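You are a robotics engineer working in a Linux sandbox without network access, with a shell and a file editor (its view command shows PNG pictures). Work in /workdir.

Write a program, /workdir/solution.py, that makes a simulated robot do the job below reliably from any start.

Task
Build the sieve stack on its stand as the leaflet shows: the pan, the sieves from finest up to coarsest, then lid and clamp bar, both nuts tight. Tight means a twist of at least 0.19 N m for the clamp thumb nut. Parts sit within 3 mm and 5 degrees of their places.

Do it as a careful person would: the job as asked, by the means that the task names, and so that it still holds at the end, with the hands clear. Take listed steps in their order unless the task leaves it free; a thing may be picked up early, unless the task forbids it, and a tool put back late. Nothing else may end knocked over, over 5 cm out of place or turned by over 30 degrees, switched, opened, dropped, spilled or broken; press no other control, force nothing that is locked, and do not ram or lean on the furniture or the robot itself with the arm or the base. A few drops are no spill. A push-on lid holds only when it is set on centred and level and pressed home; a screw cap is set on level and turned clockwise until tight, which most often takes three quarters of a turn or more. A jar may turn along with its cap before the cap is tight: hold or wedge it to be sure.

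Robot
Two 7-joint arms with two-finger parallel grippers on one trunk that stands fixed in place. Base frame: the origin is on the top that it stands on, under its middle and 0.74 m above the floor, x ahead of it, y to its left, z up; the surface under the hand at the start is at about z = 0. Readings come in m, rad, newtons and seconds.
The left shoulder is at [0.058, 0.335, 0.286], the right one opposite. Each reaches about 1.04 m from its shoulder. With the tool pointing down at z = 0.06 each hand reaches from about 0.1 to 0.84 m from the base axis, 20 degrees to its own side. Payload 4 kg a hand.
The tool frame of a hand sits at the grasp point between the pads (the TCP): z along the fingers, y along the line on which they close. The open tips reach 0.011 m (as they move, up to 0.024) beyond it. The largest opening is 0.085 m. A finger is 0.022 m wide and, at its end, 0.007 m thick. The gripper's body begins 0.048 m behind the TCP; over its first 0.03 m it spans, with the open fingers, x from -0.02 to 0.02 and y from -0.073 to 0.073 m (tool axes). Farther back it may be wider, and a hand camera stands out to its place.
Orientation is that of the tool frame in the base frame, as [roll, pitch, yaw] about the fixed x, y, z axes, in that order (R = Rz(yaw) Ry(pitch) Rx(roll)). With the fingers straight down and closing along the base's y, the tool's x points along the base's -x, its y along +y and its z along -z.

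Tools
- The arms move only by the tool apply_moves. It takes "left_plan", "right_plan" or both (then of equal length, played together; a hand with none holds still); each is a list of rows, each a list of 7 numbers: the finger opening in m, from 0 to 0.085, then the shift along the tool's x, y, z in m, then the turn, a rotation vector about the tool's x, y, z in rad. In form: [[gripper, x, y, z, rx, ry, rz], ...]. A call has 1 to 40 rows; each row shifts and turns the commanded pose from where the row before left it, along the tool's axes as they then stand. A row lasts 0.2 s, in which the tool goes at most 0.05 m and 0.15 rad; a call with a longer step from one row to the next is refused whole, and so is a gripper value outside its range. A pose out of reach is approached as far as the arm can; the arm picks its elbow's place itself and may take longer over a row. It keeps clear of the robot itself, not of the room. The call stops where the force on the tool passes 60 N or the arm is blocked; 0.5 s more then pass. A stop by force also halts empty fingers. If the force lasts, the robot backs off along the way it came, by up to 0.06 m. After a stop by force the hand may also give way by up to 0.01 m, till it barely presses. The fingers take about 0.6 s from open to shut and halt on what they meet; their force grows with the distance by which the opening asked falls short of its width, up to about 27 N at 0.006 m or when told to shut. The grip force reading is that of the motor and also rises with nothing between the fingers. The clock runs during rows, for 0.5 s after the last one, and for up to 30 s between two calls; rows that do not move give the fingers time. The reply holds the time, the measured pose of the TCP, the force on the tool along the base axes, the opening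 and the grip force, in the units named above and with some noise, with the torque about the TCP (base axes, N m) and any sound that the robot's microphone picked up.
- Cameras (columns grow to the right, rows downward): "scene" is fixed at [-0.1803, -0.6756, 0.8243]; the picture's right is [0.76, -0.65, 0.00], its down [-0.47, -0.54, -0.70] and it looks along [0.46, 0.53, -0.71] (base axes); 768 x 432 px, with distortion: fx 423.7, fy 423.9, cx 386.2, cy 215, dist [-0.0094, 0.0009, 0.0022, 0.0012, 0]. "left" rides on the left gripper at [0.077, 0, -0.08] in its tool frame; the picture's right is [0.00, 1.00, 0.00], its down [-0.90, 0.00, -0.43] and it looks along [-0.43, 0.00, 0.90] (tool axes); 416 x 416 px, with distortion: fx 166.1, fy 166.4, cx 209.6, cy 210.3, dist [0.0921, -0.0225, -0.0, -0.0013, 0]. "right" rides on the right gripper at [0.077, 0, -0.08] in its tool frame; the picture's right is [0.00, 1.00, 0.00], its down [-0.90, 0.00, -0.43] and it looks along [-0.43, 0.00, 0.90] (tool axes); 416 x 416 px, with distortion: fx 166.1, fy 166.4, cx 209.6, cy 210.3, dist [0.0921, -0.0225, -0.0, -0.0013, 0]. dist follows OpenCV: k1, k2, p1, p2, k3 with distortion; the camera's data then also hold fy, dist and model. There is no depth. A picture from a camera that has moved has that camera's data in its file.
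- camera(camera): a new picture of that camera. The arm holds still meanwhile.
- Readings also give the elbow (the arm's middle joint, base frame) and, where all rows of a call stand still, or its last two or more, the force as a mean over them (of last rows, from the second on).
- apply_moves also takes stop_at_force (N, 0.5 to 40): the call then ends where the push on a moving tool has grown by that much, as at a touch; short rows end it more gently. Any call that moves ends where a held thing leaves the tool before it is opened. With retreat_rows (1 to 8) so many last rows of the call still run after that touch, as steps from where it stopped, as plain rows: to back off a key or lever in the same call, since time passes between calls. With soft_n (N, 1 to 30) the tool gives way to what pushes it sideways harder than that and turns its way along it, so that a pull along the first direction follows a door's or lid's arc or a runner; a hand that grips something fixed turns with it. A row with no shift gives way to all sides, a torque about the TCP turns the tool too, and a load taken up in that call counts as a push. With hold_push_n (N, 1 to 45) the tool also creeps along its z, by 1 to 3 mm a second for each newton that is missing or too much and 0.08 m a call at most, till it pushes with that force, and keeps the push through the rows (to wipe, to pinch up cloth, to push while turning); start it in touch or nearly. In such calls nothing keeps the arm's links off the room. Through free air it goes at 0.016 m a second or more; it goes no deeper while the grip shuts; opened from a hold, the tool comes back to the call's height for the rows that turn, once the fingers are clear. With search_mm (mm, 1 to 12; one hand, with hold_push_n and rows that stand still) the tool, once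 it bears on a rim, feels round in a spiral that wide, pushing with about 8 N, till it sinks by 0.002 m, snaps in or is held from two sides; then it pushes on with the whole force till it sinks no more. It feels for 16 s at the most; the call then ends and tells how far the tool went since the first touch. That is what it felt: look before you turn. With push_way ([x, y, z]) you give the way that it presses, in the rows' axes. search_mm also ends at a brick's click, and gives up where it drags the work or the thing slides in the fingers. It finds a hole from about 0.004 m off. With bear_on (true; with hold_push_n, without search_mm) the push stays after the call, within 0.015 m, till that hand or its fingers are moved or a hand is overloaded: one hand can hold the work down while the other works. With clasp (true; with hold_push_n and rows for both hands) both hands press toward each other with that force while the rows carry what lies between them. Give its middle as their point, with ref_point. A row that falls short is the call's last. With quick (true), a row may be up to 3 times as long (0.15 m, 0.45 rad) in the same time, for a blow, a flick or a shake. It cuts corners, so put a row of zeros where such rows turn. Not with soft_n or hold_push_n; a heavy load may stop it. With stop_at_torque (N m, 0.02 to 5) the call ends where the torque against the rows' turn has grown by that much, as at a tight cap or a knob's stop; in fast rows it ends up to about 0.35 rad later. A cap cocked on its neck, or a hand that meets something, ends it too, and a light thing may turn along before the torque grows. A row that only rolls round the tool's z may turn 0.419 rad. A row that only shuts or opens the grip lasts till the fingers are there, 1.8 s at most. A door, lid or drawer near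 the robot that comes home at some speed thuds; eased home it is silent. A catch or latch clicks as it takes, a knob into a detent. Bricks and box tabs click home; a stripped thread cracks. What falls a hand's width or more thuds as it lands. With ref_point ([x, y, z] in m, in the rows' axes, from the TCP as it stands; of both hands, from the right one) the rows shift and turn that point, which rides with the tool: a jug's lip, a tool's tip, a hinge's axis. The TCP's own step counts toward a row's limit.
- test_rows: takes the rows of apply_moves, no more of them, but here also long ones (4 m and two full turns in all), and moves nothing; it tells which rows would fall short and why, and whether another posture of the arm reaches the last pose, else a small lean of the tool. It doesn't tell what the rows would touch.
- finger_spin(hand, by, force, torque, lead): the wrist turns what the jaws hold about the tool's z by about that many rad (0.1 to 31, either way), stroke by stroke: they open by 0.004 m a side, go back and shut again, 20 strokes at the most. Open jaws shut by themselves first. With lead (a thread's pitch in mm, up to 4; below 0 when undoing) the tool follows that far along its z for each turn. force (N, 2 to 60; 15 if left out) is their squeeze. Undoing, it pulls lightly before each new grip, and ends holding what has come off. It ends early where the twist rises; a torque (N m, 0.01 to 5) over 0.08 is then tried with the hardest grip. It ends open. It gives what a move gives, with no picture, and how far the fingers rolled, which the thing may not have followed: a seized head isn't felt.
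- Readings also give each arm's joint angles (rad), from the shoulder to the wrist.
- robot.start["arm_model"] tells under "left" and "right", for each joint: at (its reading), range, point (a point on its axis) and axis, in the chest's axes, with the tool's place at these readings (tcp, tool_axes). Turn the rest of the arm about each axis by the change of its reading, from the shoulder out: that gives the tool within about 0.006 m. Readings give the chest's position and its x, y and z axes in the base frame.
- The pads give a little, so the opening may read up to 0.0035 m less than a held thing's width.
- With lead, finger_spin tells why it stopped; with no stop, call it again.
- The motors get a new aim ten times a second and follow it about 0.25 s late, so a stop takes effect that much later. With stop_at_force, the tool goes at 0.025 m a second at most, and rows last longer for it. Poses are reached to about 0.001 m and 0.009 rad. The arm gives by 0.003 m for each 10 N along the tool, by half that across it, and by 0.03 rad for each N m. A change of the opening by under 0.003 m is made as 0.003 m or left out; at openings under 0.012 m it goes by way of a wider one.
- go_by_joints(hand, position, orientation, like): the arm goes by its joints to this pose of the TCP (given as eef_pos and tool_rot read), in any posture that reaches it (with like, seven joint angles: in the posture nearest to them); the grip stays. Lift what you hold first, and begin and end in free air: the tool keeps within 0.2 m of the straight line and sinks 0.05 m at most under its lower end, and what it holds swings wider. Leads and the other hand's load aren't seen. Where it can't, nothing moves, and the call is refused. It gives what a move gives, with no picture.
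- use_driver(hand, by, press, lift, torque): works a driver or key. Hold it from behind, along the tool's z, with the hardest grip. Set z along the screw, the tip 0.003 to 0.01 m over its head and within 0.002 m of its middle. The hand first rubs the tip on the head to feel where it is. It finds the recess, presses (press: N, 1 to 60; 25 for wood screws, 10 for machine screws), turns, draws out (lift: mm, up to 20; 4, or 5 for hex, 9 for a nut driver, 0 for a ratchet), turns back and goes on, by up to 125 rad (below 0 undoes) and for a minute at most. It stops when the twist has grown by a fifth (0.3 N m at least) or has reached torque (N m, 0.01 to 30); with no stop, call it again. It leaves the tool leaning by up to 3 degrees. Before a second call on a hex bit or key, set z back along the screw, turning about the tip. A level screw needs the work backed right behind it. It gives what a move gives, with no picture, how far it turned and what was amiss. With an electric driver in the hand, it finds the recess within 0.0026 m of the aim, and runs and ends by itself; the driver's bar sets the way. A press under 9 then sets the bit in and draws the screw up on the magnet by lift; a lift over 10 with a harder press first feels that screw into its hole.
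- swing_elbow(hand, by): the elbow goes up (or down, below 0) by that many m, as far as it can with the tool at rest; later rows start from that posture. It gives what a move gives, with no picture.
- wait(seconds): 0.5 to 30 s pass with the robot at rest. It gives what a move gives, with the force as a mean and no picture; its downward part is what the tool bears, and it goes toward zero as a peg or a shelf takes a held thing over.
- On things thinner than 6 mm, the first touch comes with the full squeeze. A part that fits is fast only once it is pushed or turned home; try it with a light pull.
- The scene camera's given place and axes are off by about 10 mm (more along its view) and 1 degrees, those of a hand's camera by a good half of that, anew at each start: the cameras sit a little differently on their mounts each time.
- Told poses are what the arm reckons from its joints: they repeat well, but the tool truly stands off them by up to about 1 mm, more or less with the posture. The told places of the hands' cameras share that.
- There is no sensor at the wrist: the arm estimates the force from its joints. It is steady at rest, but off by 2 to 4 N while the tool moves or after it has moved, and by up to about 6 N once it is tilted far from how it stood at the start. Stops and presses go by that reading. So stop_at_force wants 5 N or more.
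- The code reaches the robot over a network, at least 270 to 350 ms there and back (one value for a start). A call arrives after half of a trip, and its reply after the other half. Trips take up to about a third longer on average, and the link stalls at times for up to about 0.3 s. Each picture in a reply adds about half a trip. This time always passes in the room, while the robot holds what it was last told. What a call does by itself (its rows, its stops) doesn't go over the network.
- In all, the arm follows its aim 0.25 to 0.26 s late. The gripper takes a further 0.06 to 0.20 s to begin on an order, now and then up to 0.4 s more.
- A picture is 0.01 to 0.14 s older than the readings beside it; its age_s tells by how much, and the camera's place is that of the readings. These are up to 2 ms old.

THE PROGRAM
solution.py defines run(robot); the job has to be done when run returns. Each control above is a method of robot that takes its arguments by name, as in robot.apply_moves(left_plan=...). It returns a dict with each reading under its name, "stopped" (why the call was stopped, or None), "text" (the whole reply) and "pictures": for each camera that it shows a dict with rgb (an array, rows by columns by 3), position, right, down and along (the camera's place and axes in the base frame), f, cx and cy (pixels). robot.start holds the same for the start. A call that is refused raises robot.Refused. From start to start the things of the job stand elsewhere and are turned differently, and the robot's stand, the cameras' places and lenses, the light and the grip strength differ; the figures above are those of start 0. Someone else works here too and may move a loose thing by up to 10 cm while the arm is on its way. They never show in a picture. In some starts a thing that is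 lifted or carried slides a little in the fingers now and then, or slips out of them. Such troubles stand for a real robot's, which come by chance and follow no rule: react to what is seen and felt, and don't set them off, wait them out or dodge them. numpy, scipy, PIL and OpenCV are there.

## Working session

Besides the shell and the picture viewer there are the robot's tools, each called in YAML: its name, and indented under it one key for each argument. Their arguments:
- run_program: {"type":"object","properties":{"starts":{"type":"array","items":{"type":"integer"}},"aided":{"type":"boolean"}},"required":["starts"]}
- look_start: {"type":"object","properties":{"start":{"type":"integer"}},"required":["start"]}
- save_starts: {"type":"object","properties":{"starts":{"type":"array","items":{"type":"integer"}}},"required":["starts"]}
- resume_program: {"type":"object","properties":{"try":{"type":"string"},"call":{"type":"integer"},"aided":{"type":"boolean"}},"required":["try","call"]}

Start 0 reads:
t: 0.0
left_eef_pos: [0.5321, 0.2463, 0.274]
left_tool_rot: [-3.142, 0.0, 3.142]
left_ft_force: [0.0, 0.0, 0.0]
left_moment: [0.0, 0.0, 0.0]
left_gripper_width: 0.0851
left_grasp_force: 0.2
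left_joint angles: [-0.386, 0.623, -1.002, 1.386, 0.522, 1.41, 2.532]
left_elbow: [0.28, 0.429, 0.631]
right_eef_pos: [0.4294, -0.1644, 0.3148]
right_tool_rot: [3.141, 0.0, -3.141]
right_ft_force: [0.0, 0.0, 0.0]
right_moment: [0.0, 0.0, 0.0]
right_gripper_width: 0.0851
right_grasp_force: 0.0
right_joint angles: [-0.14, 0.323, -0.766, 1.541, 0.227, 1.368, 2.496]
right_elbow: [0.1868, -0.355, 0.6859]
chest position: [-0.0002, 0.0, 0.2857]
chest axes: [[1.0, 0.0, 0.0], [0.0, 1.0, 0.0], [0.0, 0.0, 1.0]]
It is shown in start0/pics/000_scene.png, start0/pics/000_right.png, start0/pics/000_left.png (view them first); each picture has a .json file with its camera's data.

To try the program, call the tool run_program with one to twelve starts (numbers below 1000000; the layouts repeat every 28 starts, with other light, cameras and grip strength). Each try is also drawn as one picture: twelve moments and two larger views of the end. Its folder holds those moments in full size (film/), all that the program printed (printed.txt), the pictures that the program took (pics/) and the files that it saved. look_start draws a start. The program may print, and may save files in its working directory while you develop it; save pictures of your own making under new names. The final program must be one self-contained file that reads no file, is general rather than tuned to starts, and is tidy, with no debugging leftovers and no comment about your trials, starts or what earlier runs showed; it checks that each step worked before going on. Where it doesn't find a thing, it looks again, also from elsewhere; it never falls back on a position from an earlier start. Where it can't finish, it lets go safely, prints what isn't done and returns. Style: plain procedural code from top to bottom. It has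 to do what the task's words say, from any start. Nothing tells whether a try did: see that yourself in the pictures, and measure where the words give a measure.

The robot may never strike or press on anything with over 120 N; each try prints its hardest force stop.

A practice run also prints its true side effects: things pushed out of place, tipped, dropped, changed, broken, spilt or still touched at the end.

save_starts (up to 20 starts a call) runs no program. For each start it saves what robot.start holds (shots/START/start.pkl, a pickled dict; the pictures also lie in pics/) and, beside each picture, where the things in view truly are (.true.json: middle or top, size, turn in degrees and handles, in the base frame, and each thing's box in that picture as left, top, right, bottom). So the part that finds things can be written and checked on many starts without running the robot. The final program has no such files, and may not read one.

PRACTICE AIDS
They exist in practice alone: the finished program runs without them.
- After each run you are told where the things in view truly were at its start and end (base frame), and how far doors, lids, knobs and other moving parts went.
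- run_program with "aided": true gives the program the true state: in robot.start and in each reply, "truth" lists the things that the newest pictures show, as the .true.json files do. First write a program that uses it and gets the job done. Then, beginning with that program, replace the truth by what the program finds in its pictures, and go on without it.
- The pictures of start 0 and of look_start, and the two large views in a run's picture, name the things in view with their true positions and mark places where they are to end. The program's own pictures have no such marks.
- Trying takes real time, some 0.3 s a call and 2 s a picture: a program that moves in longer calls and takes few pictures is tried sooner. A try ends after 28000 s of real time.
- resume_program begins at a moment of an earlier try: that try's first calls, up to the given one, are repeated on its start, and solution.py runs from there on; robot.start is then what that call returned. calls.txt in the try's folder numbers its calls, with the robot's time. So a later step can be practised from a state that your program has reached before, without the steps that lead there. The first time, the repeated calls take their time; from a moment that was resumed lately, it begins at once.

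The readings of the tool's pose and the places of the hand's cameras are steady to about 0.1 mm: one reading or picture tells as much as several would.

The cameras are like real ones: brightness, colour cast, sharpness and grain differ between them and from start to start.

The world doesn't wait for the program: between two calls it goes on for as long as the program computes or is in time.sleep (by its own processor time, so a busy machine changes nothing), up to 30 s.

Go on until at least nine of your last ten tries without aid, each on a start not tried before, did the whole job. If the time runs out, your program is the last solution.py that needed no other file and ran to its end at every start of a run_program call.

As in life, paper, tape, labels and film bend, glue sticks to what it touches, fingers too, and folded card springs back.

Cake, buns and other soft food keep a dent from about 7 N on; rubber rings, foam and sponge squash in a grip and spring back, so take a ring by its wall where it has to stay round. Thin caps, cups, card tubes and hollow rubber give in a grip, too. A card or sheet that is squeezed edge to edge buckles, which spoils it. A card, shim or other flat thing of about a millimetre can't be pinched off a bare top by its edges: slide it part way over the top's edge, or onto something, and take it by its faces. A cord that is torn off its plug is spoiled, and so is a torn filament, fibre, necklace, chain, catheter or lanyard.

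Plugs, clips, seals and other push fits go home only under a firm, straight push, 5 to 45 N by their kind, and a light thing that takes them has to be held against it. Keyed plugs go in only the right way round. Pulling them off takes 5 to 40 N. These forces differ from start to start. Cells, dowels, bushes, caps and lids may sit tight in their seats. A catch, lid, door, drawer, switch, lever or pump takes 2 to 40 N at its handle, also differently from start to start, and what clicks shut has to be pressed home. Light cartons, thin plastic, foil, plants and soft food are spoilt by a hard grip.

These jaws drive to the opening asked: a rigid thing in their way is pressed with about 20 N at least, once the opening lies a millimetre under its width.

```bash
cd /workdir; ls -laR . | head -50; cat start0/pics/*.json; nproc; free -g; python3 -c "import cv2, scipy, numpy; print(cv2.__version__, scipy.__version__, numpy.__version__)"
```

```text
.:
total 16
drwxr-xr-x  4 agent agent 4096 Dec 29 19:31 .
drwxr-xr-x 22 root  root  4096 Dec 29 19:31 ..
drwxr-xr-x  2 agent agent 4096 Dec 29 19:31 pics
drwxr-xr-x  3 agent agent 4096 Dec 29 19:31 start0

./pics:
total 8
drwxr-xr-x 2 agent agent 4096 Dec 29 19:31 .
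drwxr-xr-x 4 agent agent 4096 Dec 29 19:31 ..

./start0:
total 12
drwxr-xr-x 3 agent agent 4096 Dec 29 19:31 .
drwxr-xr-x 4 agent agent 4096 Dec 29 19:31 ..
drwxr-xr-x 2 agent agent 4096 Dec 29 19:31 pics

./start0/pics:
total 1036
drwxr-xr-x 2 agent agent   4096 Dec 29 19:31 .
drwxr-xr-x 3 agent agent   4096 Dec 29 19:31 ..
-rw-r--r-- 1 agent agent    273 Jan  1  1970 000_left.json
-rw-r--r-- 1 agent agent 259574 Jan  1  1970 000_left.png
-rw-r--r-- 1 agent agent    273 Jan  1  1970 000_right.json
-rw-r--r-- 1 agent agent 287538 Jan  1  1970 000_right.png
-rw-r--r-- 1 agent agent    278 Jan  1  1970 000_scene.json
-rw-r--r-- 1 agent agent 483602 Jan  1  1970 000_scene.png
{"position": [0.4554, 0.2465, 0.3538], "right": [-0.0012, 1.0, -0.0002], "down": [0.9028, 0.0011, 0.4301], "along": [0.4301, 0.0004, -0.9028], "f": 166.1, "cx": 209.6, "cy": 210.3, "fy": 166.4, "dist": [0.0921, -0.0225, -0.0, -0.0013, 0], "model": "radial", "age_s": 0.116}{"position": [0.353, -0.1643, 0.3946], "right": [-0.0002, 1.0, -0.0001], "down": [0.9026, 0.0003, 0.4304], "along": [0.4304, -0.0001, -0.9026], "f": 166.1, "cx": 209.6, "cy": 210.3, "fy": 166.4, "dist": [0.0921, -0.0225, -0.0, -0.0013, 0], "model": "radial", "age_s": 0.13}{"position": [-0.1803, -0.6756, 0.8243], "right": [0.7575, -0.6528, 0.0], "down": [-0.4651, -0.5397, -0.7017], "along": [0.4581, 0.5316, -0.7124], "f": 423.7, "cx": 386.2, "cy": 215.0, "fy": 423.9, "dist": [-0.0094, 0.0009, 0.0022, 0.0012, 0], "model": "radial", "age_s": 0.131}2
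               total        used        free      shared  buff/cache   available
Mem:               3           0           3           0           0           3
Swap:              0           0           0
4.12.0 1.16.1 2.3.5
```

View /workdir/start0/pics/000_scene.png

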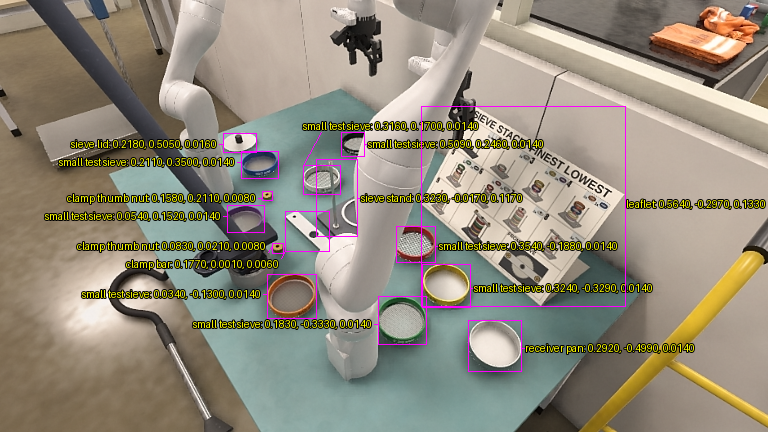

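View /workdir/start0/pics/000_right.png

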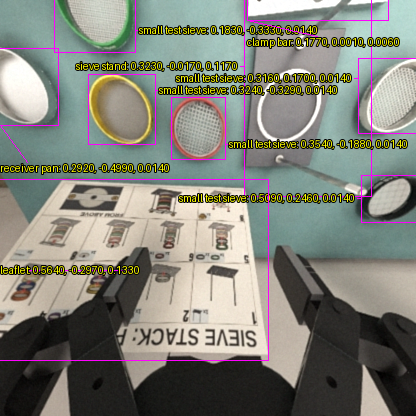

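View /workdir/start0/pics/000_left.png

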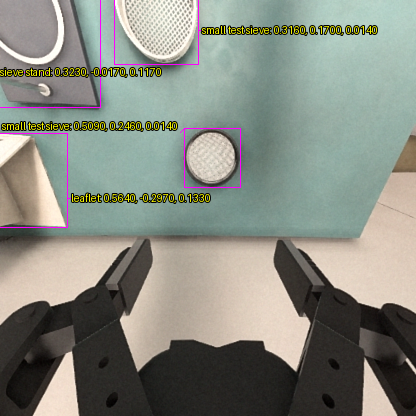

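save_starts:
  starts: [0,1,2,3,4,5,6,7,8,9,10,11,12,13]

```text
shots/0: start.pkl, pics/000_scene.true.json, pics/000_right.true.json, pics/000_left.true.json
shots/1: start.pkl, pics/000_scene.true.json, pics/000_right.true.json, pics/000_left.true.json
shots/2: start.pkl, pics/000_scene.true.json, pics/000_right.true.json, pics/000_left.true.json
shots/3: start.pkl, pics/000_scene.true.json, pics/000_right.true.json, pics/000_left.true.json
shots/4: start.pkl, pics/000_scene.true.json, pics/000_right.true.json, pics/000_left.true.json
shots/5: start.pkl, pics/000_scene.true.json, pics/000_right.true.json, pics/000_left.true.json
shots/6: start.pkl, pics/000_scene.true.json, pics/000_right.true.json, pics/000_left.true.json
shots/7: start.pkl, pics/000_scene.true.json, pics/000_right.true.json, pics/000_left.true.json
shots/8: start.pkl, pics/000_scene.true.json, pics/000_right.true.json, pics/000_left.true.json
shots/9: start.pkl, pics/000_scene.true.json, pics/000_right.true.json, pics/000_left.true.json
shots/10: start.pkl, pics/000_scene.true.json, pics/000_right.true.json, pics/000_left.true.json
shots/11: start.pkl, pics/000_scene.true.json, pics/000_right.true.json, pics/000_left.true.json
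shots/12: start.pkl, pics/000_scene.true.json, pics/000_right.true.json, pics/000_left.true.json
shots/13: start.pkl, pics/000_scene.true.json, pics/000_right.true.json, pics/000_left.true.json
```

look_start:
  start: 1

```text
t: 0.0
left_eef_pos: [0.5302, 0.3513, 0.2536]
left_tool_rot: [3.141, 0.002, -3.141]
left_ft_force: [0.0, 0.0, 0.0]
left_moment: [0.0, 0.0, 0.0]
left_gripper_width: 0.0853
left_grasp_force: 0.0
left_joint angles: [0.616, 0.606, 1.124, 1.513, -0.552, 1.37, -2.594]
left_elbow: [0.2641, 0.196, 0.6289]
right_eef_pos: [0.5356, -0.0902, 0.2635]
right_tool_rot: [-3.141, 0.0, -3.141]
right_ft_force: [0.0, 0.0, 0.0]
right_moment: [0.0, 0.0, 0.0]
right_gripper_width: 0.0853
right_grasp_force: 0.1
right_joint angles: [0.188, 0.625, -0.524, 1.206, 0.302, 1.388, 2.456]
right_elbow: [0.3002, -0.29, 0.6291]
chest position: [-0.0001, 0.0, 0.2858]
chest axes: [[1.0, -0.0002, 0.0], [0.0002, 1.0, 0.0], [0.0, 0.0, 1.0]]
pictures: runs/002_start1/pics/000_scene.png, runs/002_start1/pics/000_right.png, runs/002_start1/pics/000_left.png
```

save_starts:
  starts: [14,15,16,17,18,19,20,21,22,23,24,25,26,27]

```text
shots/14: start.pkl, pics/000_scene.true.json, pics/000_right.true.json, pics/000_left.true.json
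shots/15: start.pkl, pics/000_scene.true.json, pics/000_right.true.json, pics/000_left.true.json
shots/16: start.pkl, pics/000_scene.true.json, pics/000_right.true.json, pics/000_left.true.json
shots/17: start.pkl, pics/000_scene.true.json, pics/000_right.true.json, pics/000_left.true.json
shots/18: start.pkl, pics/000_scene.true.json, pics/000_right.true.json, pics/000_left.true.json
shots/19: start.pkl, pics/000_scene.true.json, pics/000_right.true.json, pics/000_left.true.json
shots/20: start.pkl, pics/000_scene.true.json, pics/000_right.true.json, pics/000_left.true.json
shots/21: start.pkl, pics/000_scene.true.json, pics/000_right.true.json, pics/000_left.true.json
shots/22: start.pkl, pics/000_scene.true.json, pics/000_right.true.json, pics/000_left.true.json
shots/23: start.pkl, pics/000_scene.true.json, pics/000_right.true.json, pics/000_left.true.json
shots/24: start.pkl, pics/000_scene.true.json, pics/000_right.true.json, pics/000_left.true.json
shots/25: start.pkl, pics/000_scene.true.json, pics/000_right.true.json, pics/000_left.true.json
shots/26: start.pkl, pics/000_scene.true.json, pics/000_right.true.json, pics/000_left.true.json
shots/27: start.pkl, pics/000_scene.true.json, pics/000_right.true.json, pics/000_left.true.json
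```

```bash
cd /workdir; ls -R shots/0 runs; cat shots/0/pics/000_scene.true.json; echo; python3 -c "
import pickle
s=pickle.load(open('shots/0/start.pkl','rb'))
for k,v in s.items():
    if k=='pictures':
        for c,p in v.items():
            print(c,{kk:(vv if kk!='rgb' else vv.shape) for kk,vv in p.items()})
    else: print(k,':',v)
"
```

```text
runs:
002_start1

runs/002_start1:
pics

runs/002_start1/pics:
000_left.json
000_left.png
000_right.json
000_right.png
000_scene.json
000_scene.png

shots/0:
pics
start.pkl

shots/0/pics:
000_left.json
000_left.png
000_left.true.json
000_right.json
000_right.png
000_right.true.json
000_scene.json
000_scene.png
000_scene.true.json
{"time_s": 0.0, "things": [{"name": "sieve stand", "centre": [0.323, -0.017, 0.117], "size": [0.21, 0.14, 0.234], "yaw": 0.0, "tilt": 0, "foot_top_z": [0.0, 0.234], "box": [316, 159, 357, 236]}, {"name": "receiver pan", "centre": [0.292, -0.499, 0.014], "size": [0.108, 0.108, 0.027], "yaw": -138.0, "tilt": 0, "foot_top_z": [0.0, 0.027], "box": [468, 320, 521, 371]}, {"name": "small test sieve", "centre": [0.054, 0.152, 0.014], "size": [0.108, 0.108, 0.027], "yaw": 75.0, "tilt": 0, "foot_top_z": [0.0, 0.027], "box": [227, 205, 264, 232]}, {"name": "small test sieve", "centre": [0.324, -0.329, 0.014], "size": [0.108, 0.108, 0.027], "yaw": -92.0, "tilt": 0, "foot_top_z": [0.0, 0.027], "box": [422, 264, 470, 307]}, {"name": "small test sieve", "centre": [0.211, 0.35, 0.014], "size": [0.108, 0.108, 0.027], "yaw": -18.0, "tilt": 0, "foot_top_z": [0.0, 0.027], "box": [241, 151, 278, 178]}, {"name": "small test sieve", "centre": [0.034, -0.13, 0.014], "size": [0.108, 0.108, 0.027], "yaw": 6.0, "tilt": 0, "foot_top_z": [0.0, 0.027], "box": [267, 274, 316, 318]}, {"name": "small test sieve", "centre": [0.509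, 0.246, 0.014], "size": [0.108, 0.108, 0.027], "yaw": -173.0, "tilt": 0, "foot_top_z": [0.0, 0.027], "box": [341, 132, 364, 156]}, {"name": "small test sieve", "centre": [0.183, -0.333, 0.014], "size": [0.108, 0.108, 0.027], "yaw": 84.0, "tilt": 0, "foot_top_z": [0.0, 0.027], "box": [378, 296, 426, 344]}, {"name": "small test sieve", "centre": [0.316, 0.17, 0.014], "size": [0.108, 0.108, 0.027], "yaw": -144.0, "tilt": 0, "foot_top_z": [0.0, 0.027], "box": [303, 165, 340, 194]}, {"name": "small test sieve", "centre": [0.354, -0.188, 0.014], "size": [0.108, 0.108, 0.027], "yaw": -107.0, "tilt": 0, "foot_top_z": [0.0, 0.027], "box": [396, 226, 435, 262]}, {"name": "sieve lid", "centre": [0.218, 0.505, 0.016], "size": [0.108, 0.108, 0.032], "yaw": -3.0, "tilt": 0, "foot_top_z": [0.0, 0.032], "box": [223, 133, 256, 152]}, {"name": "clamp bar", "centre": [0.177, 0.001, 0.006], "size": [0.208, 0.036, 0.012], "yaw": -87.0, "tilt": 0, "foot_top_z": [0.0, 0.012], "box": [285, 211, 329, 251]}, {"name": "clamp thumb nut", "centre": [0.158, 0.211, 0.008], "size": [0.027, 0.027, 0.016], "yaw": 138.0, "tilt": 0, "foot_top_z": [0.0, 0.016], "box": [262, 191, 272, 200]}, {"name": "clamp thumb nut", "centre": [0.083, 0.021, 0.008], "size": [0.027, 0.027, 0.016], "yaw": 2.0, "tilt": 0, "foot_top_z": [0.0, 0.016], "box": [272, 243, 283, 253]}, {"name": "leaflet", "centre": [0.564, -0.297, 0.133], "size": [0.42, 0.193, 0.265], "yaw": -93.0, "tilt": 0, "foot_top_z": [0.0, 0.265], "box": [421, 106, 625, 306]}]}
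stopped : None
text : t: 0.0
left_eef_pos: [0.5321, 0.2463, 0.274]
left_tool_rot: [-3.142, 0.0, 3.142]
left_ft_force: [0.0, 0.0, 0.0]
left_moment: [0.0, 0.0, 0.0]
left_gripper_width: 0.0851
left_grasp_force: 0.2
left_joint angles: [-0.386, 0.623, -1.002, 1.386, 0.522, 1.41, 2.532]
left_elbow: [0.28, 0.429, 0.631]
right_eef_pos: [0.4294, -0.1644, 0.3148]
right_tool_rot: [3.141, 0.0, -3.141]
right_ft_force: [0.0, 0.0, 0.0]
right_moment: [0.0, 0.0, 0.0]
right_gripper_width: 0.0851
right_grasp_force: 0.0
right_joint angles: [-0.14, 0.323, -0.766, 1.541, 0.227, 1.368, 2.496]
right_elbow: [0.1868, -0.355, 0.6859]
chest position: [-0.0002, 0.0, 0.2857]
chest axes: [[1.0, 0.0, 0.0], [0.0, 1.0, 0.0], [0.0, 0.0, 1.0]]
t : 0.0
left_eef_pos : [0.5321, 0.2463, 0.274]
left_tool_rot : [-3.142, 0.0, 3.142]
left_ft_force : [0.0, 0.0, 0.0]
left_moment : [0.0, 0.0, 0.0]
left_gripper_width : 0.0851
left_grasp_force : 0.2
left_joint angles : [-0.386, 0.623, -1.002, 1.386, 0.522, 1.41, 2.532]
left_elbow : [0.28, 0.429, 0.631]
right_eef_pos : [0.4294, -0.1644, 0.3148]
right_tool_rot : [3.141, 0.0, -3.141]
right_ft_force : [0.0, 0.0, 0.0]
right_moment : [0.0, 0.0, 0.0]
right_gripper_width : 0.0851
right_grasp_force : 0.0
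right_joint angles : [-0.14, 0.323, -0.766, 1.541, 0.227, 1.368, 2.496]
right_elbow : [0.1868, -0.355, 0.6859]
chest position : [-0.0002, 0.0, 0.2857]
chest axes : [[1.0, 0.0, 0.0], [0.0, 1.0, 0.0], [0.0, 0.0, 1.0]]
scene {'position': array([-0.1803, -0.6756,  0.8243]), 'right': array([ 0.7575, -0.6528,  0.    ]), 'down': array([-0.4651, -0.5397, -0.7017]), 'along': array([ 0.4581,  0.5316, -0.7124]), 'f': 423.7, 'cx': 386.2, 'cy': 215.0, 'fy': 423.9, 'dist': array([-0.0094,  0.0009,  0.0022,  0.0012,  0.    ]), 'model': 'radial', 'age_s': 0.131, 'rgb': (432, 768, 3)}
right {'position': array([ 0.353 , -0.1643,  0.3946]), 'right': array([-2.e-04,  1.e+00, -1.e-04]), 'down': array([9.026e-01, 3.000e-04, 4.304e-01]), 'along': array([ 4.304e-01, -1.000e-04, -9.026e-01]), 'f': 166.1, 'cx': 209.6, 'cy': 210.3, 'fy': 166.4, 'dist': array([ 0.0921, -0.0225, -0.    , -0.0013,  0.    ]), 'model': 'radial', 'age_s': 0.13, 'rgb': (416, 416, 3)}
left {'position': array([0.4554, 0.2465, 0.3538]), 'right': array([-1.2e-03,  1.0e+00, -2.0e-04]), 'down': array([0.9028, 0.0011, 0.4301]), 'along': array([ 4.301e-01,  4.000e-04, -9.028e-01]), 'f': 166.1, 'cx': 209.6, 'cy': 210.3, 'fy': 166.4, 'dist': array([ 0.0921, -0.0225, -0.    , -0.0013,  0.    ]), 'model': 'radial', 'age_s': 0.116, 'rgb': (416, 416, 3)}
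arm_model : {'left': {'at': [-0.38659, 0.62343, -1.00217, 1.38527, 0.52203, 1.41058, 2.53195], 'range': [[-3.05433, 3.05433], [-2.19911, 2.19911], [-3.05433, 3.05433], [0.03491, 2.53073], [-3.05433, 3.05433], [-2.04204, 2.04204], [-3.05433, 3.05433]], 'point': [[0.06, 0.33, -0.1283], [0.058, 0.335, 0.0], [0.1693, 0.3872, 0.1708], [0.2804, 0.4287, 0.3448], [0.4464, 0.3062, 0.3147], [0.5321, 0.2462, 0.2978], [0.5321, 0.2461, 0.1304]], 'axis': [[0.0, 0.0, -1.0], [-0.377, 0.9262, 0.0], [0.5408, 0.2201, 0.8118], [0.4307, 0.7566, -0.492], [0.8099, -0.5646, -0.1593], [0.5719, 0.8203, 0.0003], [0.0005, 0.0, -1.0]], 'slides': [False, False, False, False, False, False, False], 'tcp': [0.5322, 0.2461, -0.0117], 'tool_axes': [[-1.0, -0.0008, -0.0005], [-0.0008, 1.0, 0.0], [0.0005, 0.0, -1.0]]}, 'right': {'at': [-0.14032, 0.32289, -0.7662, 1.54182, 0.22672, 1.36781, 2.496], 'range': [[-3.05433, 3.05433], [-2.19911, 2.19911], [-3.05433, 3.05433], [0.03491, 2.53073], [-3.05433, 3.05433], [-2.04204, 2.04204], [-3.05433, 3.05433]], 'point': [[0.06, -0.33, -0.1283], [0.0592, -0.3353, 0.0], [0.1245, -0.351, 0.1995], [0.1871, -0.3552, 0.4004], [0.3466, -0.2272, 0.3599], [0.4294, -0.1646, 0.3386], [0.4294, -0.1644, 0.1712]], 'axis': [[0.0, 0.0, 1.0], [0.1399, 0.9902, 0.0], [-0.3142, 0.0444, -0.9483], [-0.5503, 0.8055, 0.22], [-0.7824, -0.5895, 0.2011], [-0.6018, 0.7987, -0.0002], [-0.0006, -0.0002, 1.0]], 'slides': [False, False, False, False, False, False, False], 'tcp': [0.4295, -0.1644, 0.0291], 'tool_axes': [[-1.0, -0.0002, -0.0006], [-0.0002, 1.0, 0.0002], [0.0006, 0.0002, -1.0]]}}
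```

View /workdir/runs/002_start1/pics/000_scene.png

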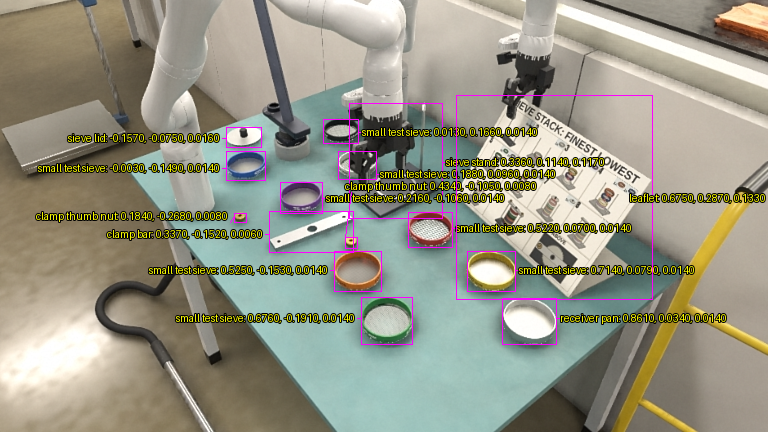

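```bash
cd /workdir; mkdir -p tmp; cat > tmp/mont.py <<'E'
import pickle, numpy as np, cv2, json
for g in range(0,28,6):
    ims=[]
    for s in range(g,min(g+6,28)):
        d=pickle.load(open(f'shots/{s}/start.pkl','rb'))
        im=d['pictures']['scene']['rgb'][...,::-1].copy()
        cv2.putText(im,str(s),(5,25),0,0.9,(0,0,255),2)
        ims.append(im)
    while len(ims)<6: ims.append(ims[0]*0)
    cv2.imwrite(f'tmp/m{g}.png',np.vstack([np.hstack(ims[i:i+2]) for i in (0,2,4)]))
for s in range(28):
    d=pickle.load(open(f'shots/{s}/start.pkl','rb'))
    t=json.load(open(f'shots/{s}/pics/000_scene.true.json'))['things']
    print(s,'cam',d['pictures']['scene']['position'],'L',d['left_eef_pos'],'R',d['right_eef_pos'], len(t))
    print('   ',' '.join(f"{x['name'].split()[-1]}({x['centre'][0]:.2f},{x['centre'][1]:.2f},{x['yaw']:.0f})" for x in t))
    print('   ',set((x['name'].split()[-1],tuple(x['size'])) for x in t) if s<4 else '')
E
python3 tmp/mont.py
```

```text
0 cam [-0.1803 -0.6756  0.8243] L [0.5321, 0.2463, 0.274] R [0.4294, -0.1644, 0.3148] 15
    stand(0.32,-0.02,0) pan(0.29,-0.50,-138) sieve(0.05,0.15,75) sieve(0.32,-0.33,-92) sieve(0.21,0.35,-18) sieve(0.03,-0.13,6) sieve(0.51,0.25,-173) sieve(0.18,-0.33,84) sieve(0.32,0.17,-144) sieve(0.35,-0.19,-107) lid(0.22,0.51,-3) bar(0.18,0.00,-87) nut(0.16,0.21,138) nut(0.08,0.02,2) leaflet(0.56,-0.30,-93)
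    {('lid', (0.108, 0.108, 0.032)), ('pan', (0.108, 0.108, 0.027)), ('stand', (0.21, 0.14, 0.234)), ('sieve', (0.108, 0.108, 0.027)), ('bar', (0.208, 0.036, 0.012)), ('leaflet', (0.42, 0.193, 0.265)), ('nut', (0.027, 0.027, 0.016))}
1 cam [ 1.2794 -0.6748  0.9439] L [0.5302, 0.3513, 0.2536] R [0.5356, -0.0902, 0.2635] 15
    stand(0.34,0.11,89) pan(0.86,0.03,156) sieve(0.22,-0.11,60) sieve(0.71,0.08,-1) sieve(-0.00,-0.15,-9) sieve(0.53,-0.15,2) sieve(0.01,0.17,-20) sieve(0.68,-0.19,3) sieve(0.19,0.10,0) sieve(0.52,0.07,-13) lid(-0.16,-0.07,-76) bar(0.34,-0.15,83) nut(0.43,-0.10,-34) nut(0.18,-0.27,-28) leaflet(0.68,0.29,-9)
    {('lid', (0.108, 0.108, 0.032)), ('pan', (0.108, 0.108, 0.027)), ('stand', (0.21, 0.14, 0.234)), ('sieve', (0.108, 0.108, 0.027)), ('bar', (0.208, 0.036, 0.012)), ('leaflet', (0.42, 0.193, 0.265)), ('nut', (0.027, 0.027, 0.016))}
2 cam [-0.2172  0.5799  1.2803] L [0.448, 0.1047, 0.2447] R [0.4599, -0.289, 0.2737] 15
    stand(0.41,-0.00,-85) pan(0.45,-0.51,173) sieve(0.20,0.17,-96) sieve(0.41,-0.34,-109) sieve(0.23,0.33,-108) sieve(0.21,-0.24,-167) sieve(0.53,0.37,-31) sieve(0.23,-0.41,141) sieve(0.40,0.22,-90) sieve(0.43,-0.19,-84) lid(0.24,0.49,115) bar(0.26,-0.03,-87) nut(0.19,-0.01,57) nut(0.14,0.01,-175) leaflet(0.63,-0.20,-90)
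    {('lid', (0.108, 0.108, 0.032)), ('pan', (0.108, 0.108, 0.027)), ('stand', (0.21, 0.14, 0.234)), ('sieve', (0.108, 0.108, 0.027)), ('bar', (0.208, 0.036, 0.012)), ('leaflet', (0.42, 0.193, 0.265)), ('nut', (0.027, 0.027, 0.016))}
3 cam [-0.5609  0.8816  1.4432] L [0.4778, 0.2595, 0.3176] R [0.4165, -0.1953, 0.3477] 15
    stand(0.40,-0.02,-93) pan(0.42,-0.48,162) sieve(0.19,0.15,-121) sieve(0.38,-0.33,-84) sieve(0.17,0.50,-66) sieve(0.15,-0.15,93) sieve(0.35,0.31,-93) sieve(0.18,-0.35,-2) sieve(0.36,0.17,-89) sieve(0.39,-0.20,-90) lid(0.35,0.47,80) bar(0.27,-0.04,-98) nut(0.17,0.31,-66) nut(0.11,-0.03,-135) leaflet(0.66,-0.28,-85)
    {('lid', (0.108, 0.108, 0.032)), ('pan', (0.108, 0.108, 0.027)), ('stand', (0.21, 0.14, 0.234)), ('sieve', (0.108, 0.108, 0.027)), ('bar', (0.208, 0.036, 0.012)), ('leaflet', (0.42, 0.193, 0.265)), ('nut', (0.027, 0.027, 0.016))}
4 cam [-0.1355  0.5821  0.9662] L [0.4482, 0.105, 0.2753] R [0.4791, -0.2561, 0.2675] 15
    stand(0.42,-0.00,-91) pan(0.17,-0.49,-128) sieve(0.12,0.10,8) sieve(0.40,-0.38,-55) sieve(0.18,0.32,93) sieve(0.26,-0.19,-92) sieve(0.43,0.38,41) sieve(0.21,-0.34,-92) sieve(0.44,0.19,-104) sieve(0.43,-0.20,-87) lid(0.22,0.50,41) bar(0.25,-0.01,-95) nut(0.10,-0.12,168) nut(0.34,0.22,77) leaflet(0.64,-0.26,-99)
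    
5 cam [-0.3789  0.7479  1.0434] L [0.4531, 0.0784, 0.3526] R [0.4697, -0.272, 0.3347] 15
    stand(0.39,-0.01,-87) pan(0.45,-0.52,30) sieve(0.10,0.17,80) sieve(0.36,-0.36,-84) sieve(0.25,0.29,-177) sieve(0.26,-0.21,165) sieve(0.54,0.29,-31) sieve(0.20,-0.39,-74) sieve(0.39,0.21,-92) sieve(0.45,-0.21,-177) lid(0.27,0.45,-92) bar(0.26,-0.00,101) nut(0.12,-0.18,-151) nut(0.12,-0.04,36) leaflet(0.67,-0.20,-91)
    
6 cam [-0.3634 -0.8949  1.5923] L [0.4298, 0.1626, 0.294] R [0.4145, -0.1984, 0.3455] 15
    stand(0.42,-0.01,-84) pan(0.25,-0.50,37) sieve(0.25,0.18,-90) sieve(0.43,-0.40,-115) sieve(0.24,0.33,-101) sieve(0.11,-0.12,13) sieve(0.47,0.31,-84) sieve(0.26,-0.33,157) sieve(0.39,0.18,-90) sieve(0.42,-0.24,-108) lid(0.32,0.49,-138) bar(0.28,0.00,-85) nut(0.10,0.12,-177) nut(0.18,0.04,63) leaflet(0.67,-0.28,-95)
    
7 cam [ 1.1781 -0.3354  0.7218] L [0.4032, 0.2204, 0.3316] R [0.4442, -0.1172, 0.3095] 15
    stand(0.36,0.08,4) pan(0.83,-0.12,-116) sieve(0.21,-0.10,-8) sieve(0.70,0.05,7) sieve(0.04,-0.14,-12) sieve(0.53,-0.22,-161) sieve(0.03,0.17,-122) sieve(0.68,-0.09,-9) sieve(0.17,0.06,5) sieve(0.55,0.07,7) lid(-0.14,-0.07,17) bar(0.46,-0.06,3) nut(0.30,-0.29,53) nut(0.36,-0.28,-73) leaflet(0.65,0.29,-6)
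    
8 cam [-0.3218  0.8476  1.0296] L [0.4401, 0.1323, 0.3326] R [0.4678, -0.2771, 0.2617] 15
    stand(0.42,-0.02,-90) pan(0.42,-0.48,95) sieve(0.23,0.16,-97) sieve(0.41,-0.33,-100) sieve(0.28,0.33,-6) sieve(0.22,-0.19,-171) sieve(0.45,0.37,-131) sieve(0.25,-0.39,-89) sieve(0.41,0.19,-91) sieve(0.39,-0.20,-90) lid(0.27,0.48,-168) bar(0.19,-0.04,22) nut(0.20,0.04,-175) nut(0.12,-0.16,-120) leaflet(0.64,-0.25,-92)
    
9 cam [-0.772  -1.1503  1.0348] L [0.4359, 0.1475, 0.2504] R [0.4654, -0.28, 0.3296] 15
    stand(0.39,-0.02,-91) pan(0.36,-0.50,171) sieve(0.25,0.18,-90) sieve(0.39,-0.36,-99) sieve(0.22,0.32,-107) sieve(0.15,-0.08,98) sieve(0.47,0.32,178) sieve(0.18,-0.27,-3) sieve(0.40,0.19,-93) sieve(0.36,-0.21,-103) lid(0.42,0.48,-97) bar(0.28,-0.02,-89) nut(0.14,0.02,-15) nut(0.21,0.02,-18) leaflet(0.61,-0.28,-95)
    
10 cam [-0.2846  0.5018  0.8699] L [0.3687, 0.0749, 0.3415] R [0.4183, -0.1916, 0.3489] 15
    stand(0.42,-0.02,91) pan(0.26,-0.53,161) sieve(0.16,0.16,-31) sieve(0.40,-0.36,-114) sieve(0.19,0.34,6) sieve(0.25,-0.20,-90) sieve(0.51,0.32,-105) sieve(0.20,-0.36,64) sieve(0.37,0.23,82) sieve(0.43,-0.21,-93) lid(0.26,0.50,-97) bar(0.31,-0.01,-89) nut(0.17,-0.00,79) nut(0.22,-0.10,-166) leaflet(0.65,-0.28,-81)
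    
11 cam [ 1.0924 -0.6043  0.8468] L [0.4243, 0.1766, 0.2867] R [0.4295, -0.1649, 0.337] 15
    stand(0.46,0.07,4) pan(0.96,-0.07,-148) sieve(0.39,-0.22,173) sieve(0.78,0.02,-12) sieve(0.07,-0.15,-56) sieve(0.55,-0.23,-179) sieve(0.13,0.02,4) sieve(0.74,-0.18,114) sieve(0.26,0.04,3) sieve(0.65,0.04,0) lid(-0.02,0.16,-109) bar(0.47,-0.05,-3) nut(0.23,-0.23,-32) nut(0.27,-0.16,-110) leaflet(0.81,0.27,3)
    
12 cam [-0.4388 -1.7103  1.5529] L [0.4124, 0.204, 0.2803] R [0.4309, -0.1618, 0.2769] 15
    stand(0.41,-0.01,-93) pan(0.18,-0.50,-156) sieve(0.13,0.14,166) sieve(0.42,-0.35,-111) sieve(0.20,0.30,-92) sieve(0.07,-0.18,87) sieve(0.47,0.44,115) sieve(0.27,-0.35,-92) sieve(0.48,0.21,-99) sieve(0.40,-0.21,-84) lid(0.20,0.46,129) bar(0.27,-0.06,-80) nut(0.28,0.20,-58) nut(0.17,-0.31,-147) leaflet(0.65,-0.20,-82)
    
13 cam [-0.2904  0.9904  1.3758] L [0.5435, -0.0008, 0.294] R [0.4195, -0.4652, 0.3516] 15
    stand(0.41,-0.21,-90) pan(0.19,-0.73,-73) sieve(0.13,-0.10,153) sieve(0.44,-0.57,-66) sieve(0.15,0.08,110) sieve(0.20,-0.43,97) sieve(0.39,0.24,-91) sieve(0.28,-0.57,-103) sieve(0.50,0.04,-155) sieve(0.44,-0.40,-89) lid(0.22,0.27,-48) bar(0.29,-0.29,-89) nut(0.20,-0.32,-66) nut(0.12,-0.21,-61) leaflet(0.63,-0.38,-91)
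    
14 cam [-0.9633 -1.3323  1.3076] L [0.4484, 0.4018, 0.3211] R [0.3766, -0.0016, 0.2924] 15
    stand(0.45,0.22,2) pan(0.42,-0.34,-2) sieve(0.24,0.30,-178) sieve(0.42,-0.17,174) sieve(0.14,0.56,-108) sieve(0.24,0.02,-105) sieve(0.50,0.55,-76) sieve(0.26,-0.17,-121) sieve(0.38,0.37,-92) sieve(0.47,0.07,-93) lid(0.28,0.66,-3) bar(0.11,-0.04,77) nut(0.27,0.16,-33) nut(0.18,0.15,146) leaflet(0.64,-0.13,-92)
    
15 cam [-0.2163  0.7162  1.2301] L [0.4428, 0.1236, 0.311] R [0.4854, -0.2446, 0.3197] 15
    stand(0.41,-0.00,-87) pan(0.35,-0.49,164) sieve(0.23,0.18,-87) sieve(0.40,-0.33,-76) sieve(0.20,0.31,-83) sieve(0.18,-0.04,-112) sieve(0.46,0.34,-73) sieve(0.20,-0.39,-17) sieve(0.39,0.19,-90) sieve(0.42,-0.18,-91) lid(0.23,0.50,69) bar(0.29,-0.02,-89) nut(0.23,0.08,-25) nut(0.13,-0.15,19) leaflet(0.61,-0.20,-87)
    
16 cam [ 1.3372 -0.5782  0.9457] L [0.5155, 0.3572, 0.3021] R [0.4426, -0.1259, 0.3249] 15
    stand(0.39,0.06,4) pan(0.82,-0.11,-12) sieve(0.17,-0.13,7) sieve(0.78,0.12,81) sieve(0.03,-0.21,-93) sieve(0.46,-0.21,-39) sieve(0.01,0.14,-8) sieve(0.61,-0.13,12) sieve(0.15,0.16,0) sieve(0.62,0.06,43) lid(-0.16,-0.05,130) bar(0.35,-0.07,0) nut(0.14,0.03,88) nut(0.27,-0.15,-132) leaflet(0.65,0.30,0)
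    
17 cam [-0.9281 -1.2268  0.82  ] L [0.4412, 0.1304, 0.2859] R [0.3802, -0.2584, 0.3405] 15
    stand(0.40,-0.06,-94) pan(0.17,-0.56,-56) sieve(0.24,0.17,58) sieve(0.44,-0.41,-85) sieve(0.20,0.34,-84) sieve(0.09,-0.20,-9) sieve(0.53,0.28,151) sieve(0.26,-0.37,-93) sieve(0.40,0.13,-89) sieve(0.41,-0.25,-107) lid(0.42,0.45,156) bar(0.26,-0.04,-83) nut(0.14,0.03,-109) nut(0.24,-0.18,-67) leaflet(0.66,-0.34,-97)
    
18 cam [ 1.3641 -0.5957  1.5009] L [0.4207, 0.1869, 0.3212] R [0.4311, -0.1598, 0.3191] 14
    stand(0.36,0.05,7) pan(0.81,0.09,-1) sieve(0.26,-0.27,-92) sieve(0.68,0.02,1) sieve(-0.05,-0.15,-85) sieve(0.57,-0.14,5) sieve(0.14,0.21,13) sieve(0.67,-0.28,95) sieve(0.16,0.05,1) sieve(0.55,0.03,-6) bar(0.34,-0.07,-4) nut(0.45,-0.15,45) nut(0.31,-0.16,-152) leaflet(0.67,0.29,3)
    
19 cam [-0.3581 -1.1471  1.3569] L [0.4344, 0.1507, 0.3426] R [0.4685, -0.2761, 0.35] 15
    stand(0.42,0.00,-90) pan(0.41,-0.49,-142) sieve(0.26,0.18,-92) sieve(0.40,-0.33,-85) sieve(0.29,0.32,-101) sieve(0.12,-0.13,21) sieve(0.47,0.33,-173) sieve(0.21,-0.33,12) sieve(0.39,0.18,-90) sieve(0.39,-0.19,-94) lid(0.29,0.46,2) bar(0.25,0.00,-91) nut(0.29,-0.19,-96) nut(0.12,0.02,-172) leaflet(0.64,-0.27,-78)
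    
20 cam [-0.1718 -0.6511  0.835 ] L [0.4374, 0.1398, 0.2525] R [0.5049, -0.2009, 0.2494] 15
    stand(0.42,0.02,81) pan(0.39,-0.49,-154) sieve(0.25,0.18,-90) sieve(0.43,-0.34,-88) sieve(0.23,0.37,-29) sieve(0.12,-0.16,95) sieve(0.42,0.38,98) sieve(0.27,-0.29,165) sieve(0.47,0.22,-18) sieve(0.41,-0.19,1) lid(0.35,0.53,-109) bar(0.29,-0.00,-94) nut(0.11,0.14,151) nut(0.14,-0.05,-175) leaflet(0.64,-0.34,-87)
    
21 cam [-0.14    0.5726  0.9193] L [0.4436, 0.121, 0.2946] R [0.4581, -0.2926, 0.2886] 15
    stand(0.48,0.03,-173) pan(0.23,-0.48,48) sieve(0.19,0.14,-115) sieve(0.39,-0.34,-96) sieve(0.23,0.31,-17) sieve(0.25,-0.20,-91) sieve(0.56,0.30,167) sieve(0.25,-0.33,-90) sieve(0.37,0.21,-88) sieve(0.40,-0.20,-91) lid(0.25,0.50,105) bar(0.31,-0.00,-88) nut(0.16,-0.20,97) nut(0.16,-0.09,30) leaflet(0.58,-0.33,-87)
    
22 cam [ 1.3111 -0.2302  0.6793] L [0.4732, 0.2665, 0.2559] R [0.4252, -0.1746, 0.3061] 15
    stand(0.46,0.04,1) pan(0.93,0.02,-133) sieve(0.36,-0.21,34) sieve(0.78,0.02,0) sieve(0.16,-0.13,-21) sieve(0.64,-0.15,-21) sieve(0.17,0.20,-130) sieve(0.82,-0.19,172) sieve(0.23,0.02,0) sieve(0.64,0.01,-4) lid(0.01,-0.15,103) bar(0.45,-0.07,0) nut(0.52,-0.16,-47) nut(0.52,-0.22,164) leaflet(0.72,0.31,-1)
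    
23 cam [-0.3705  0.6611  1.2033] L [0.5348, 0.0963, 0.253] R [0.4524, -0.3021, 0.3384] 15
    stand(0.43,-0.01,-93) pan(0.19,-0.50,59) sieve(0.25,0.18,-93) sieve(0.42,-0.48,172) sieve(0.23,0.32,-98) sieve(0.25,-0.20,-86) sieve(0.51,0.37,21) sieve(0.24,-0.34,-97) sieve(0.49,0.19,-106) sieve(0.41,-0.32,59) lid(0.34,0.50,88) bar(0.28,-0.01,-86) nut(0.21,0.00,130) nut(0.13,-0.03,48) leaflet(0.62,-0.22,-88)
    
24 cam [-0.5531 -0.8899  1.5268] L [0.4383, 0.1395, 0.3179] R [0.4562, -0.2951, 0.3343] 15
    stand(0.40,-0.02,-87) pan(0.30,-0.54,71) sieve(0.13,0.15,-37) sieve(0.43,-0.35,-82) sieve(0.28,0.26,-81) sieve(0.07,-0.16,63) sieve(0.46,0.31,84) sieve(0.22,-0.31,179) sieve(0.46,0.17,95) sieve(0.41,-0.20,-90) lid(0.29,0.48,58) bar(0.28,-0.01,-89) nut(0.19,-0.07,164) nut(0.15,0.04,113) leaflet(0.62,-0.24,-95)
    
25 cam [-0.3704  0.5726  0.6736] L [0.4367, 0.1443, 0.3455] R [0.434, -0.3272, 0.2603] 15
    stand(0.41,-0.01,-90) pan(0.39,-0.53,162) sieve(0.12,0.07,5) sieve(0.45,-0.35,61) sieve(0.14,0.21,-94) sieve(0.15,-0.20,85) sieve(0.37,0.31,20) sieve(0.28,-0.36,133) sieve(0.32,0.17,-92) sieve(0.40,-0.20,-87) lid(0.29,0.47,38) bar(0.29,-0.01,-91) nut(0.25,-0.15,-116) nut(0.19,-0.07,86) leaflet(0.66,-0.30,-84)
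    
26 cam [ 1.4647 -0.6149  0.8863] L [0.4726, 0.2684, 0.3462] R [0.4325, -0.1569, 0.3194] 15
    stand(0.35,0.08,1) pan(0.91,-0.10,115) sieve(0.27,-0.25,-177) sieve(0.78,0.05,2) sieve(0.05,-0.18,-109) sieve(0.54,-0.09,6) sieve(0.00,0.14,27) sieve(0.73,-0.24,-8) sieve(0.14,0.08,-2) sieve(0.57,0.09,-21) lid(-0.15,0.04,-87) bar(0.36,-0.05,-7) nut(0.49,-0.19,-107) nut(0.20,-0.11,-170) leaflet(0.58,0.30,1)
    
27 cam [ 1.0173 -0.6374  0.705 ] L [0.4091, 0.2097, 0.3511] R [0.4431, -0.1227, 0.324] 15
    stand(0.35,0.07,-3) pan(0.84,-0.15,54) sieve(0.17,-0.10,0) sieve(0.69,0.10,-85) sieve(0.04,-0.14,-3) sieve(0.53,-0.16,19) sieve(0.12,0.18,-104) sieve(0.67,-0.16,-5) sieve(0.15,0.03,1) sieve(0.54,0.02,-5) lid(-0.14,0.03,94) bar(0.35,-0.04,0) nut(0.39,-0.15,122) nut(0.28,-0.14,-102) leaflet(0.65,0.30,-2)
    
```

View /workdir/tmp/m0.png

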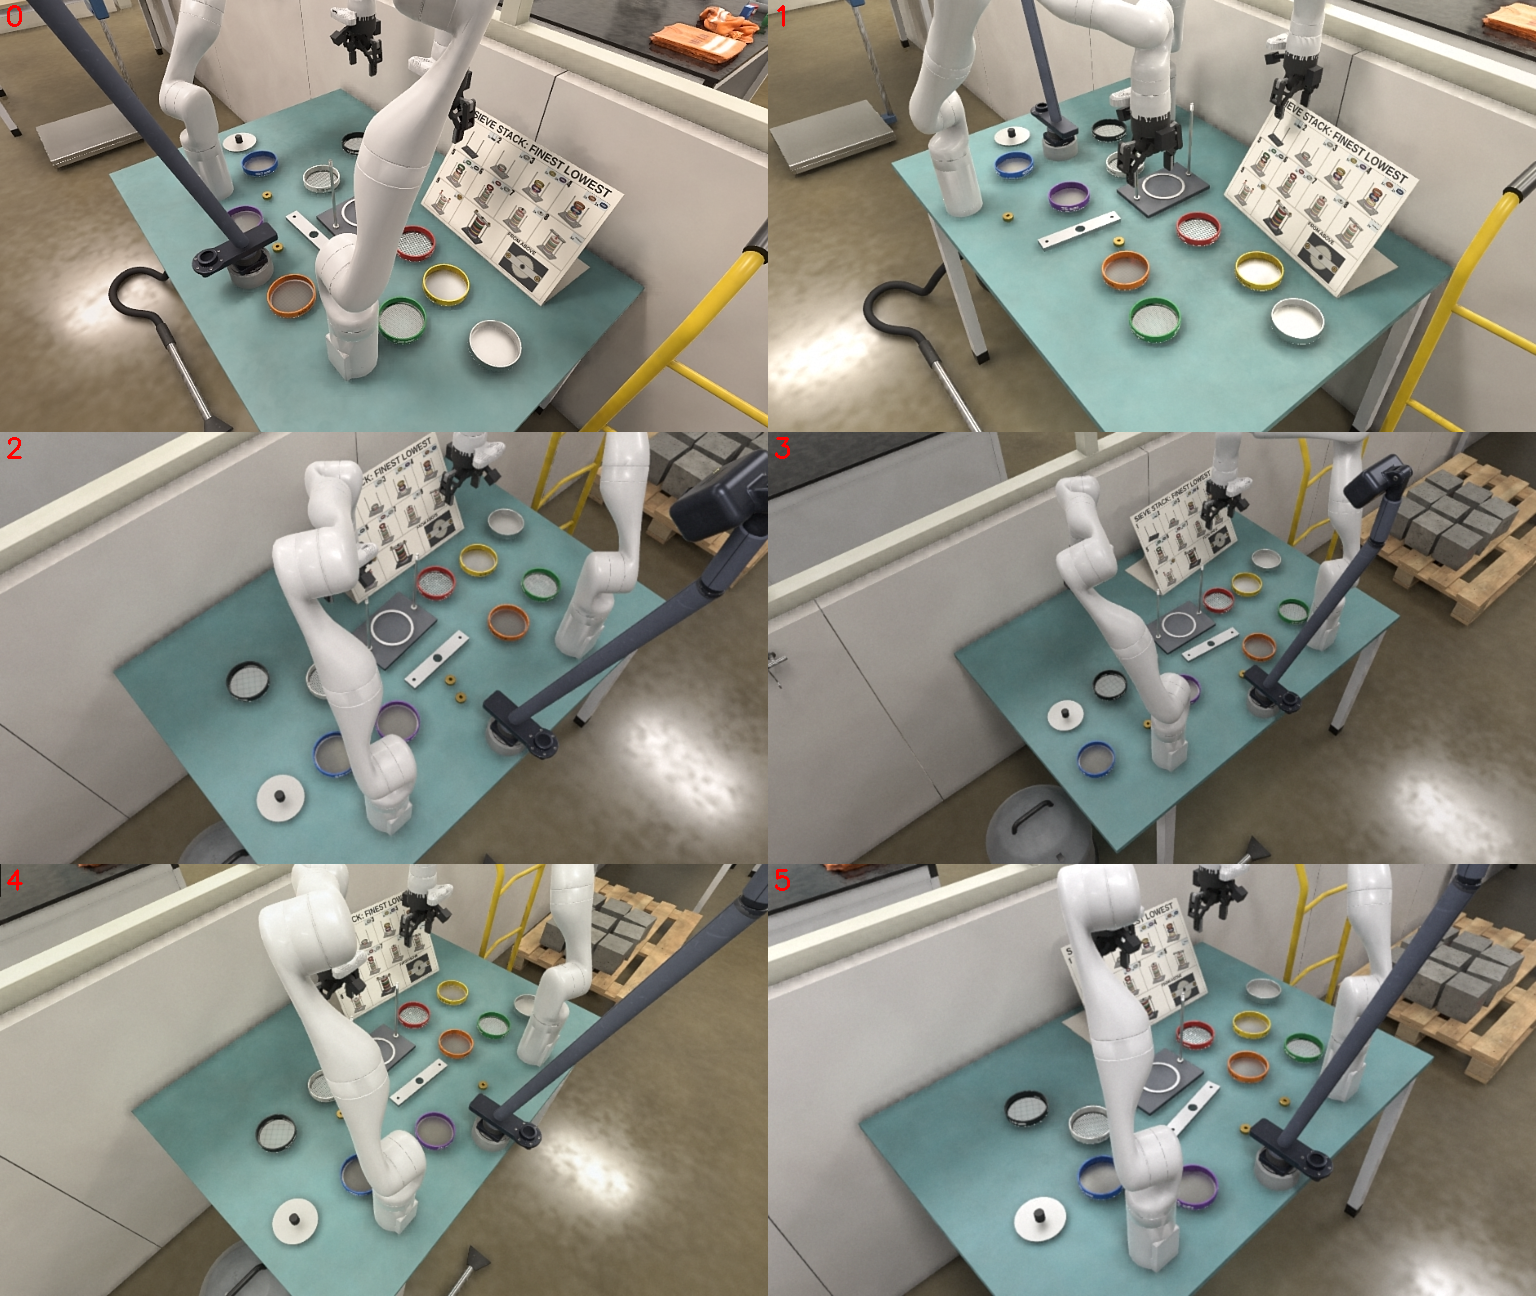

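```bash
cd /workdir; cat > tmp/leaf.py <<'E'
import pickle, numpy as np, cv2, json
ims=[]
for s in [0,1,7,22,27,11]:
    d=pickle.load(open(f'shots/{s}/start.pkl','rb'))
    t=json.load(open(f'shots/{s}/pics/000_scene.true.json'))['things']
    b=[x for x in t if x['name']=='leaflet'][0]['box']
    im=d['pictures']['scene']['rgb'][max(b[1],0):b[3],b[0]:b[2],::-1]
    ims.append(cv2.resize(im,(640,640),interpolation=cv2.INTER_CUBIC))
cv2.imwrite('tmp/leaf.png',np.vstack([np.hstack(ims[:3]),np.hstack(ims[3:])]))
E
python3 tmp/leaf.py
```

```text
(no output)
```

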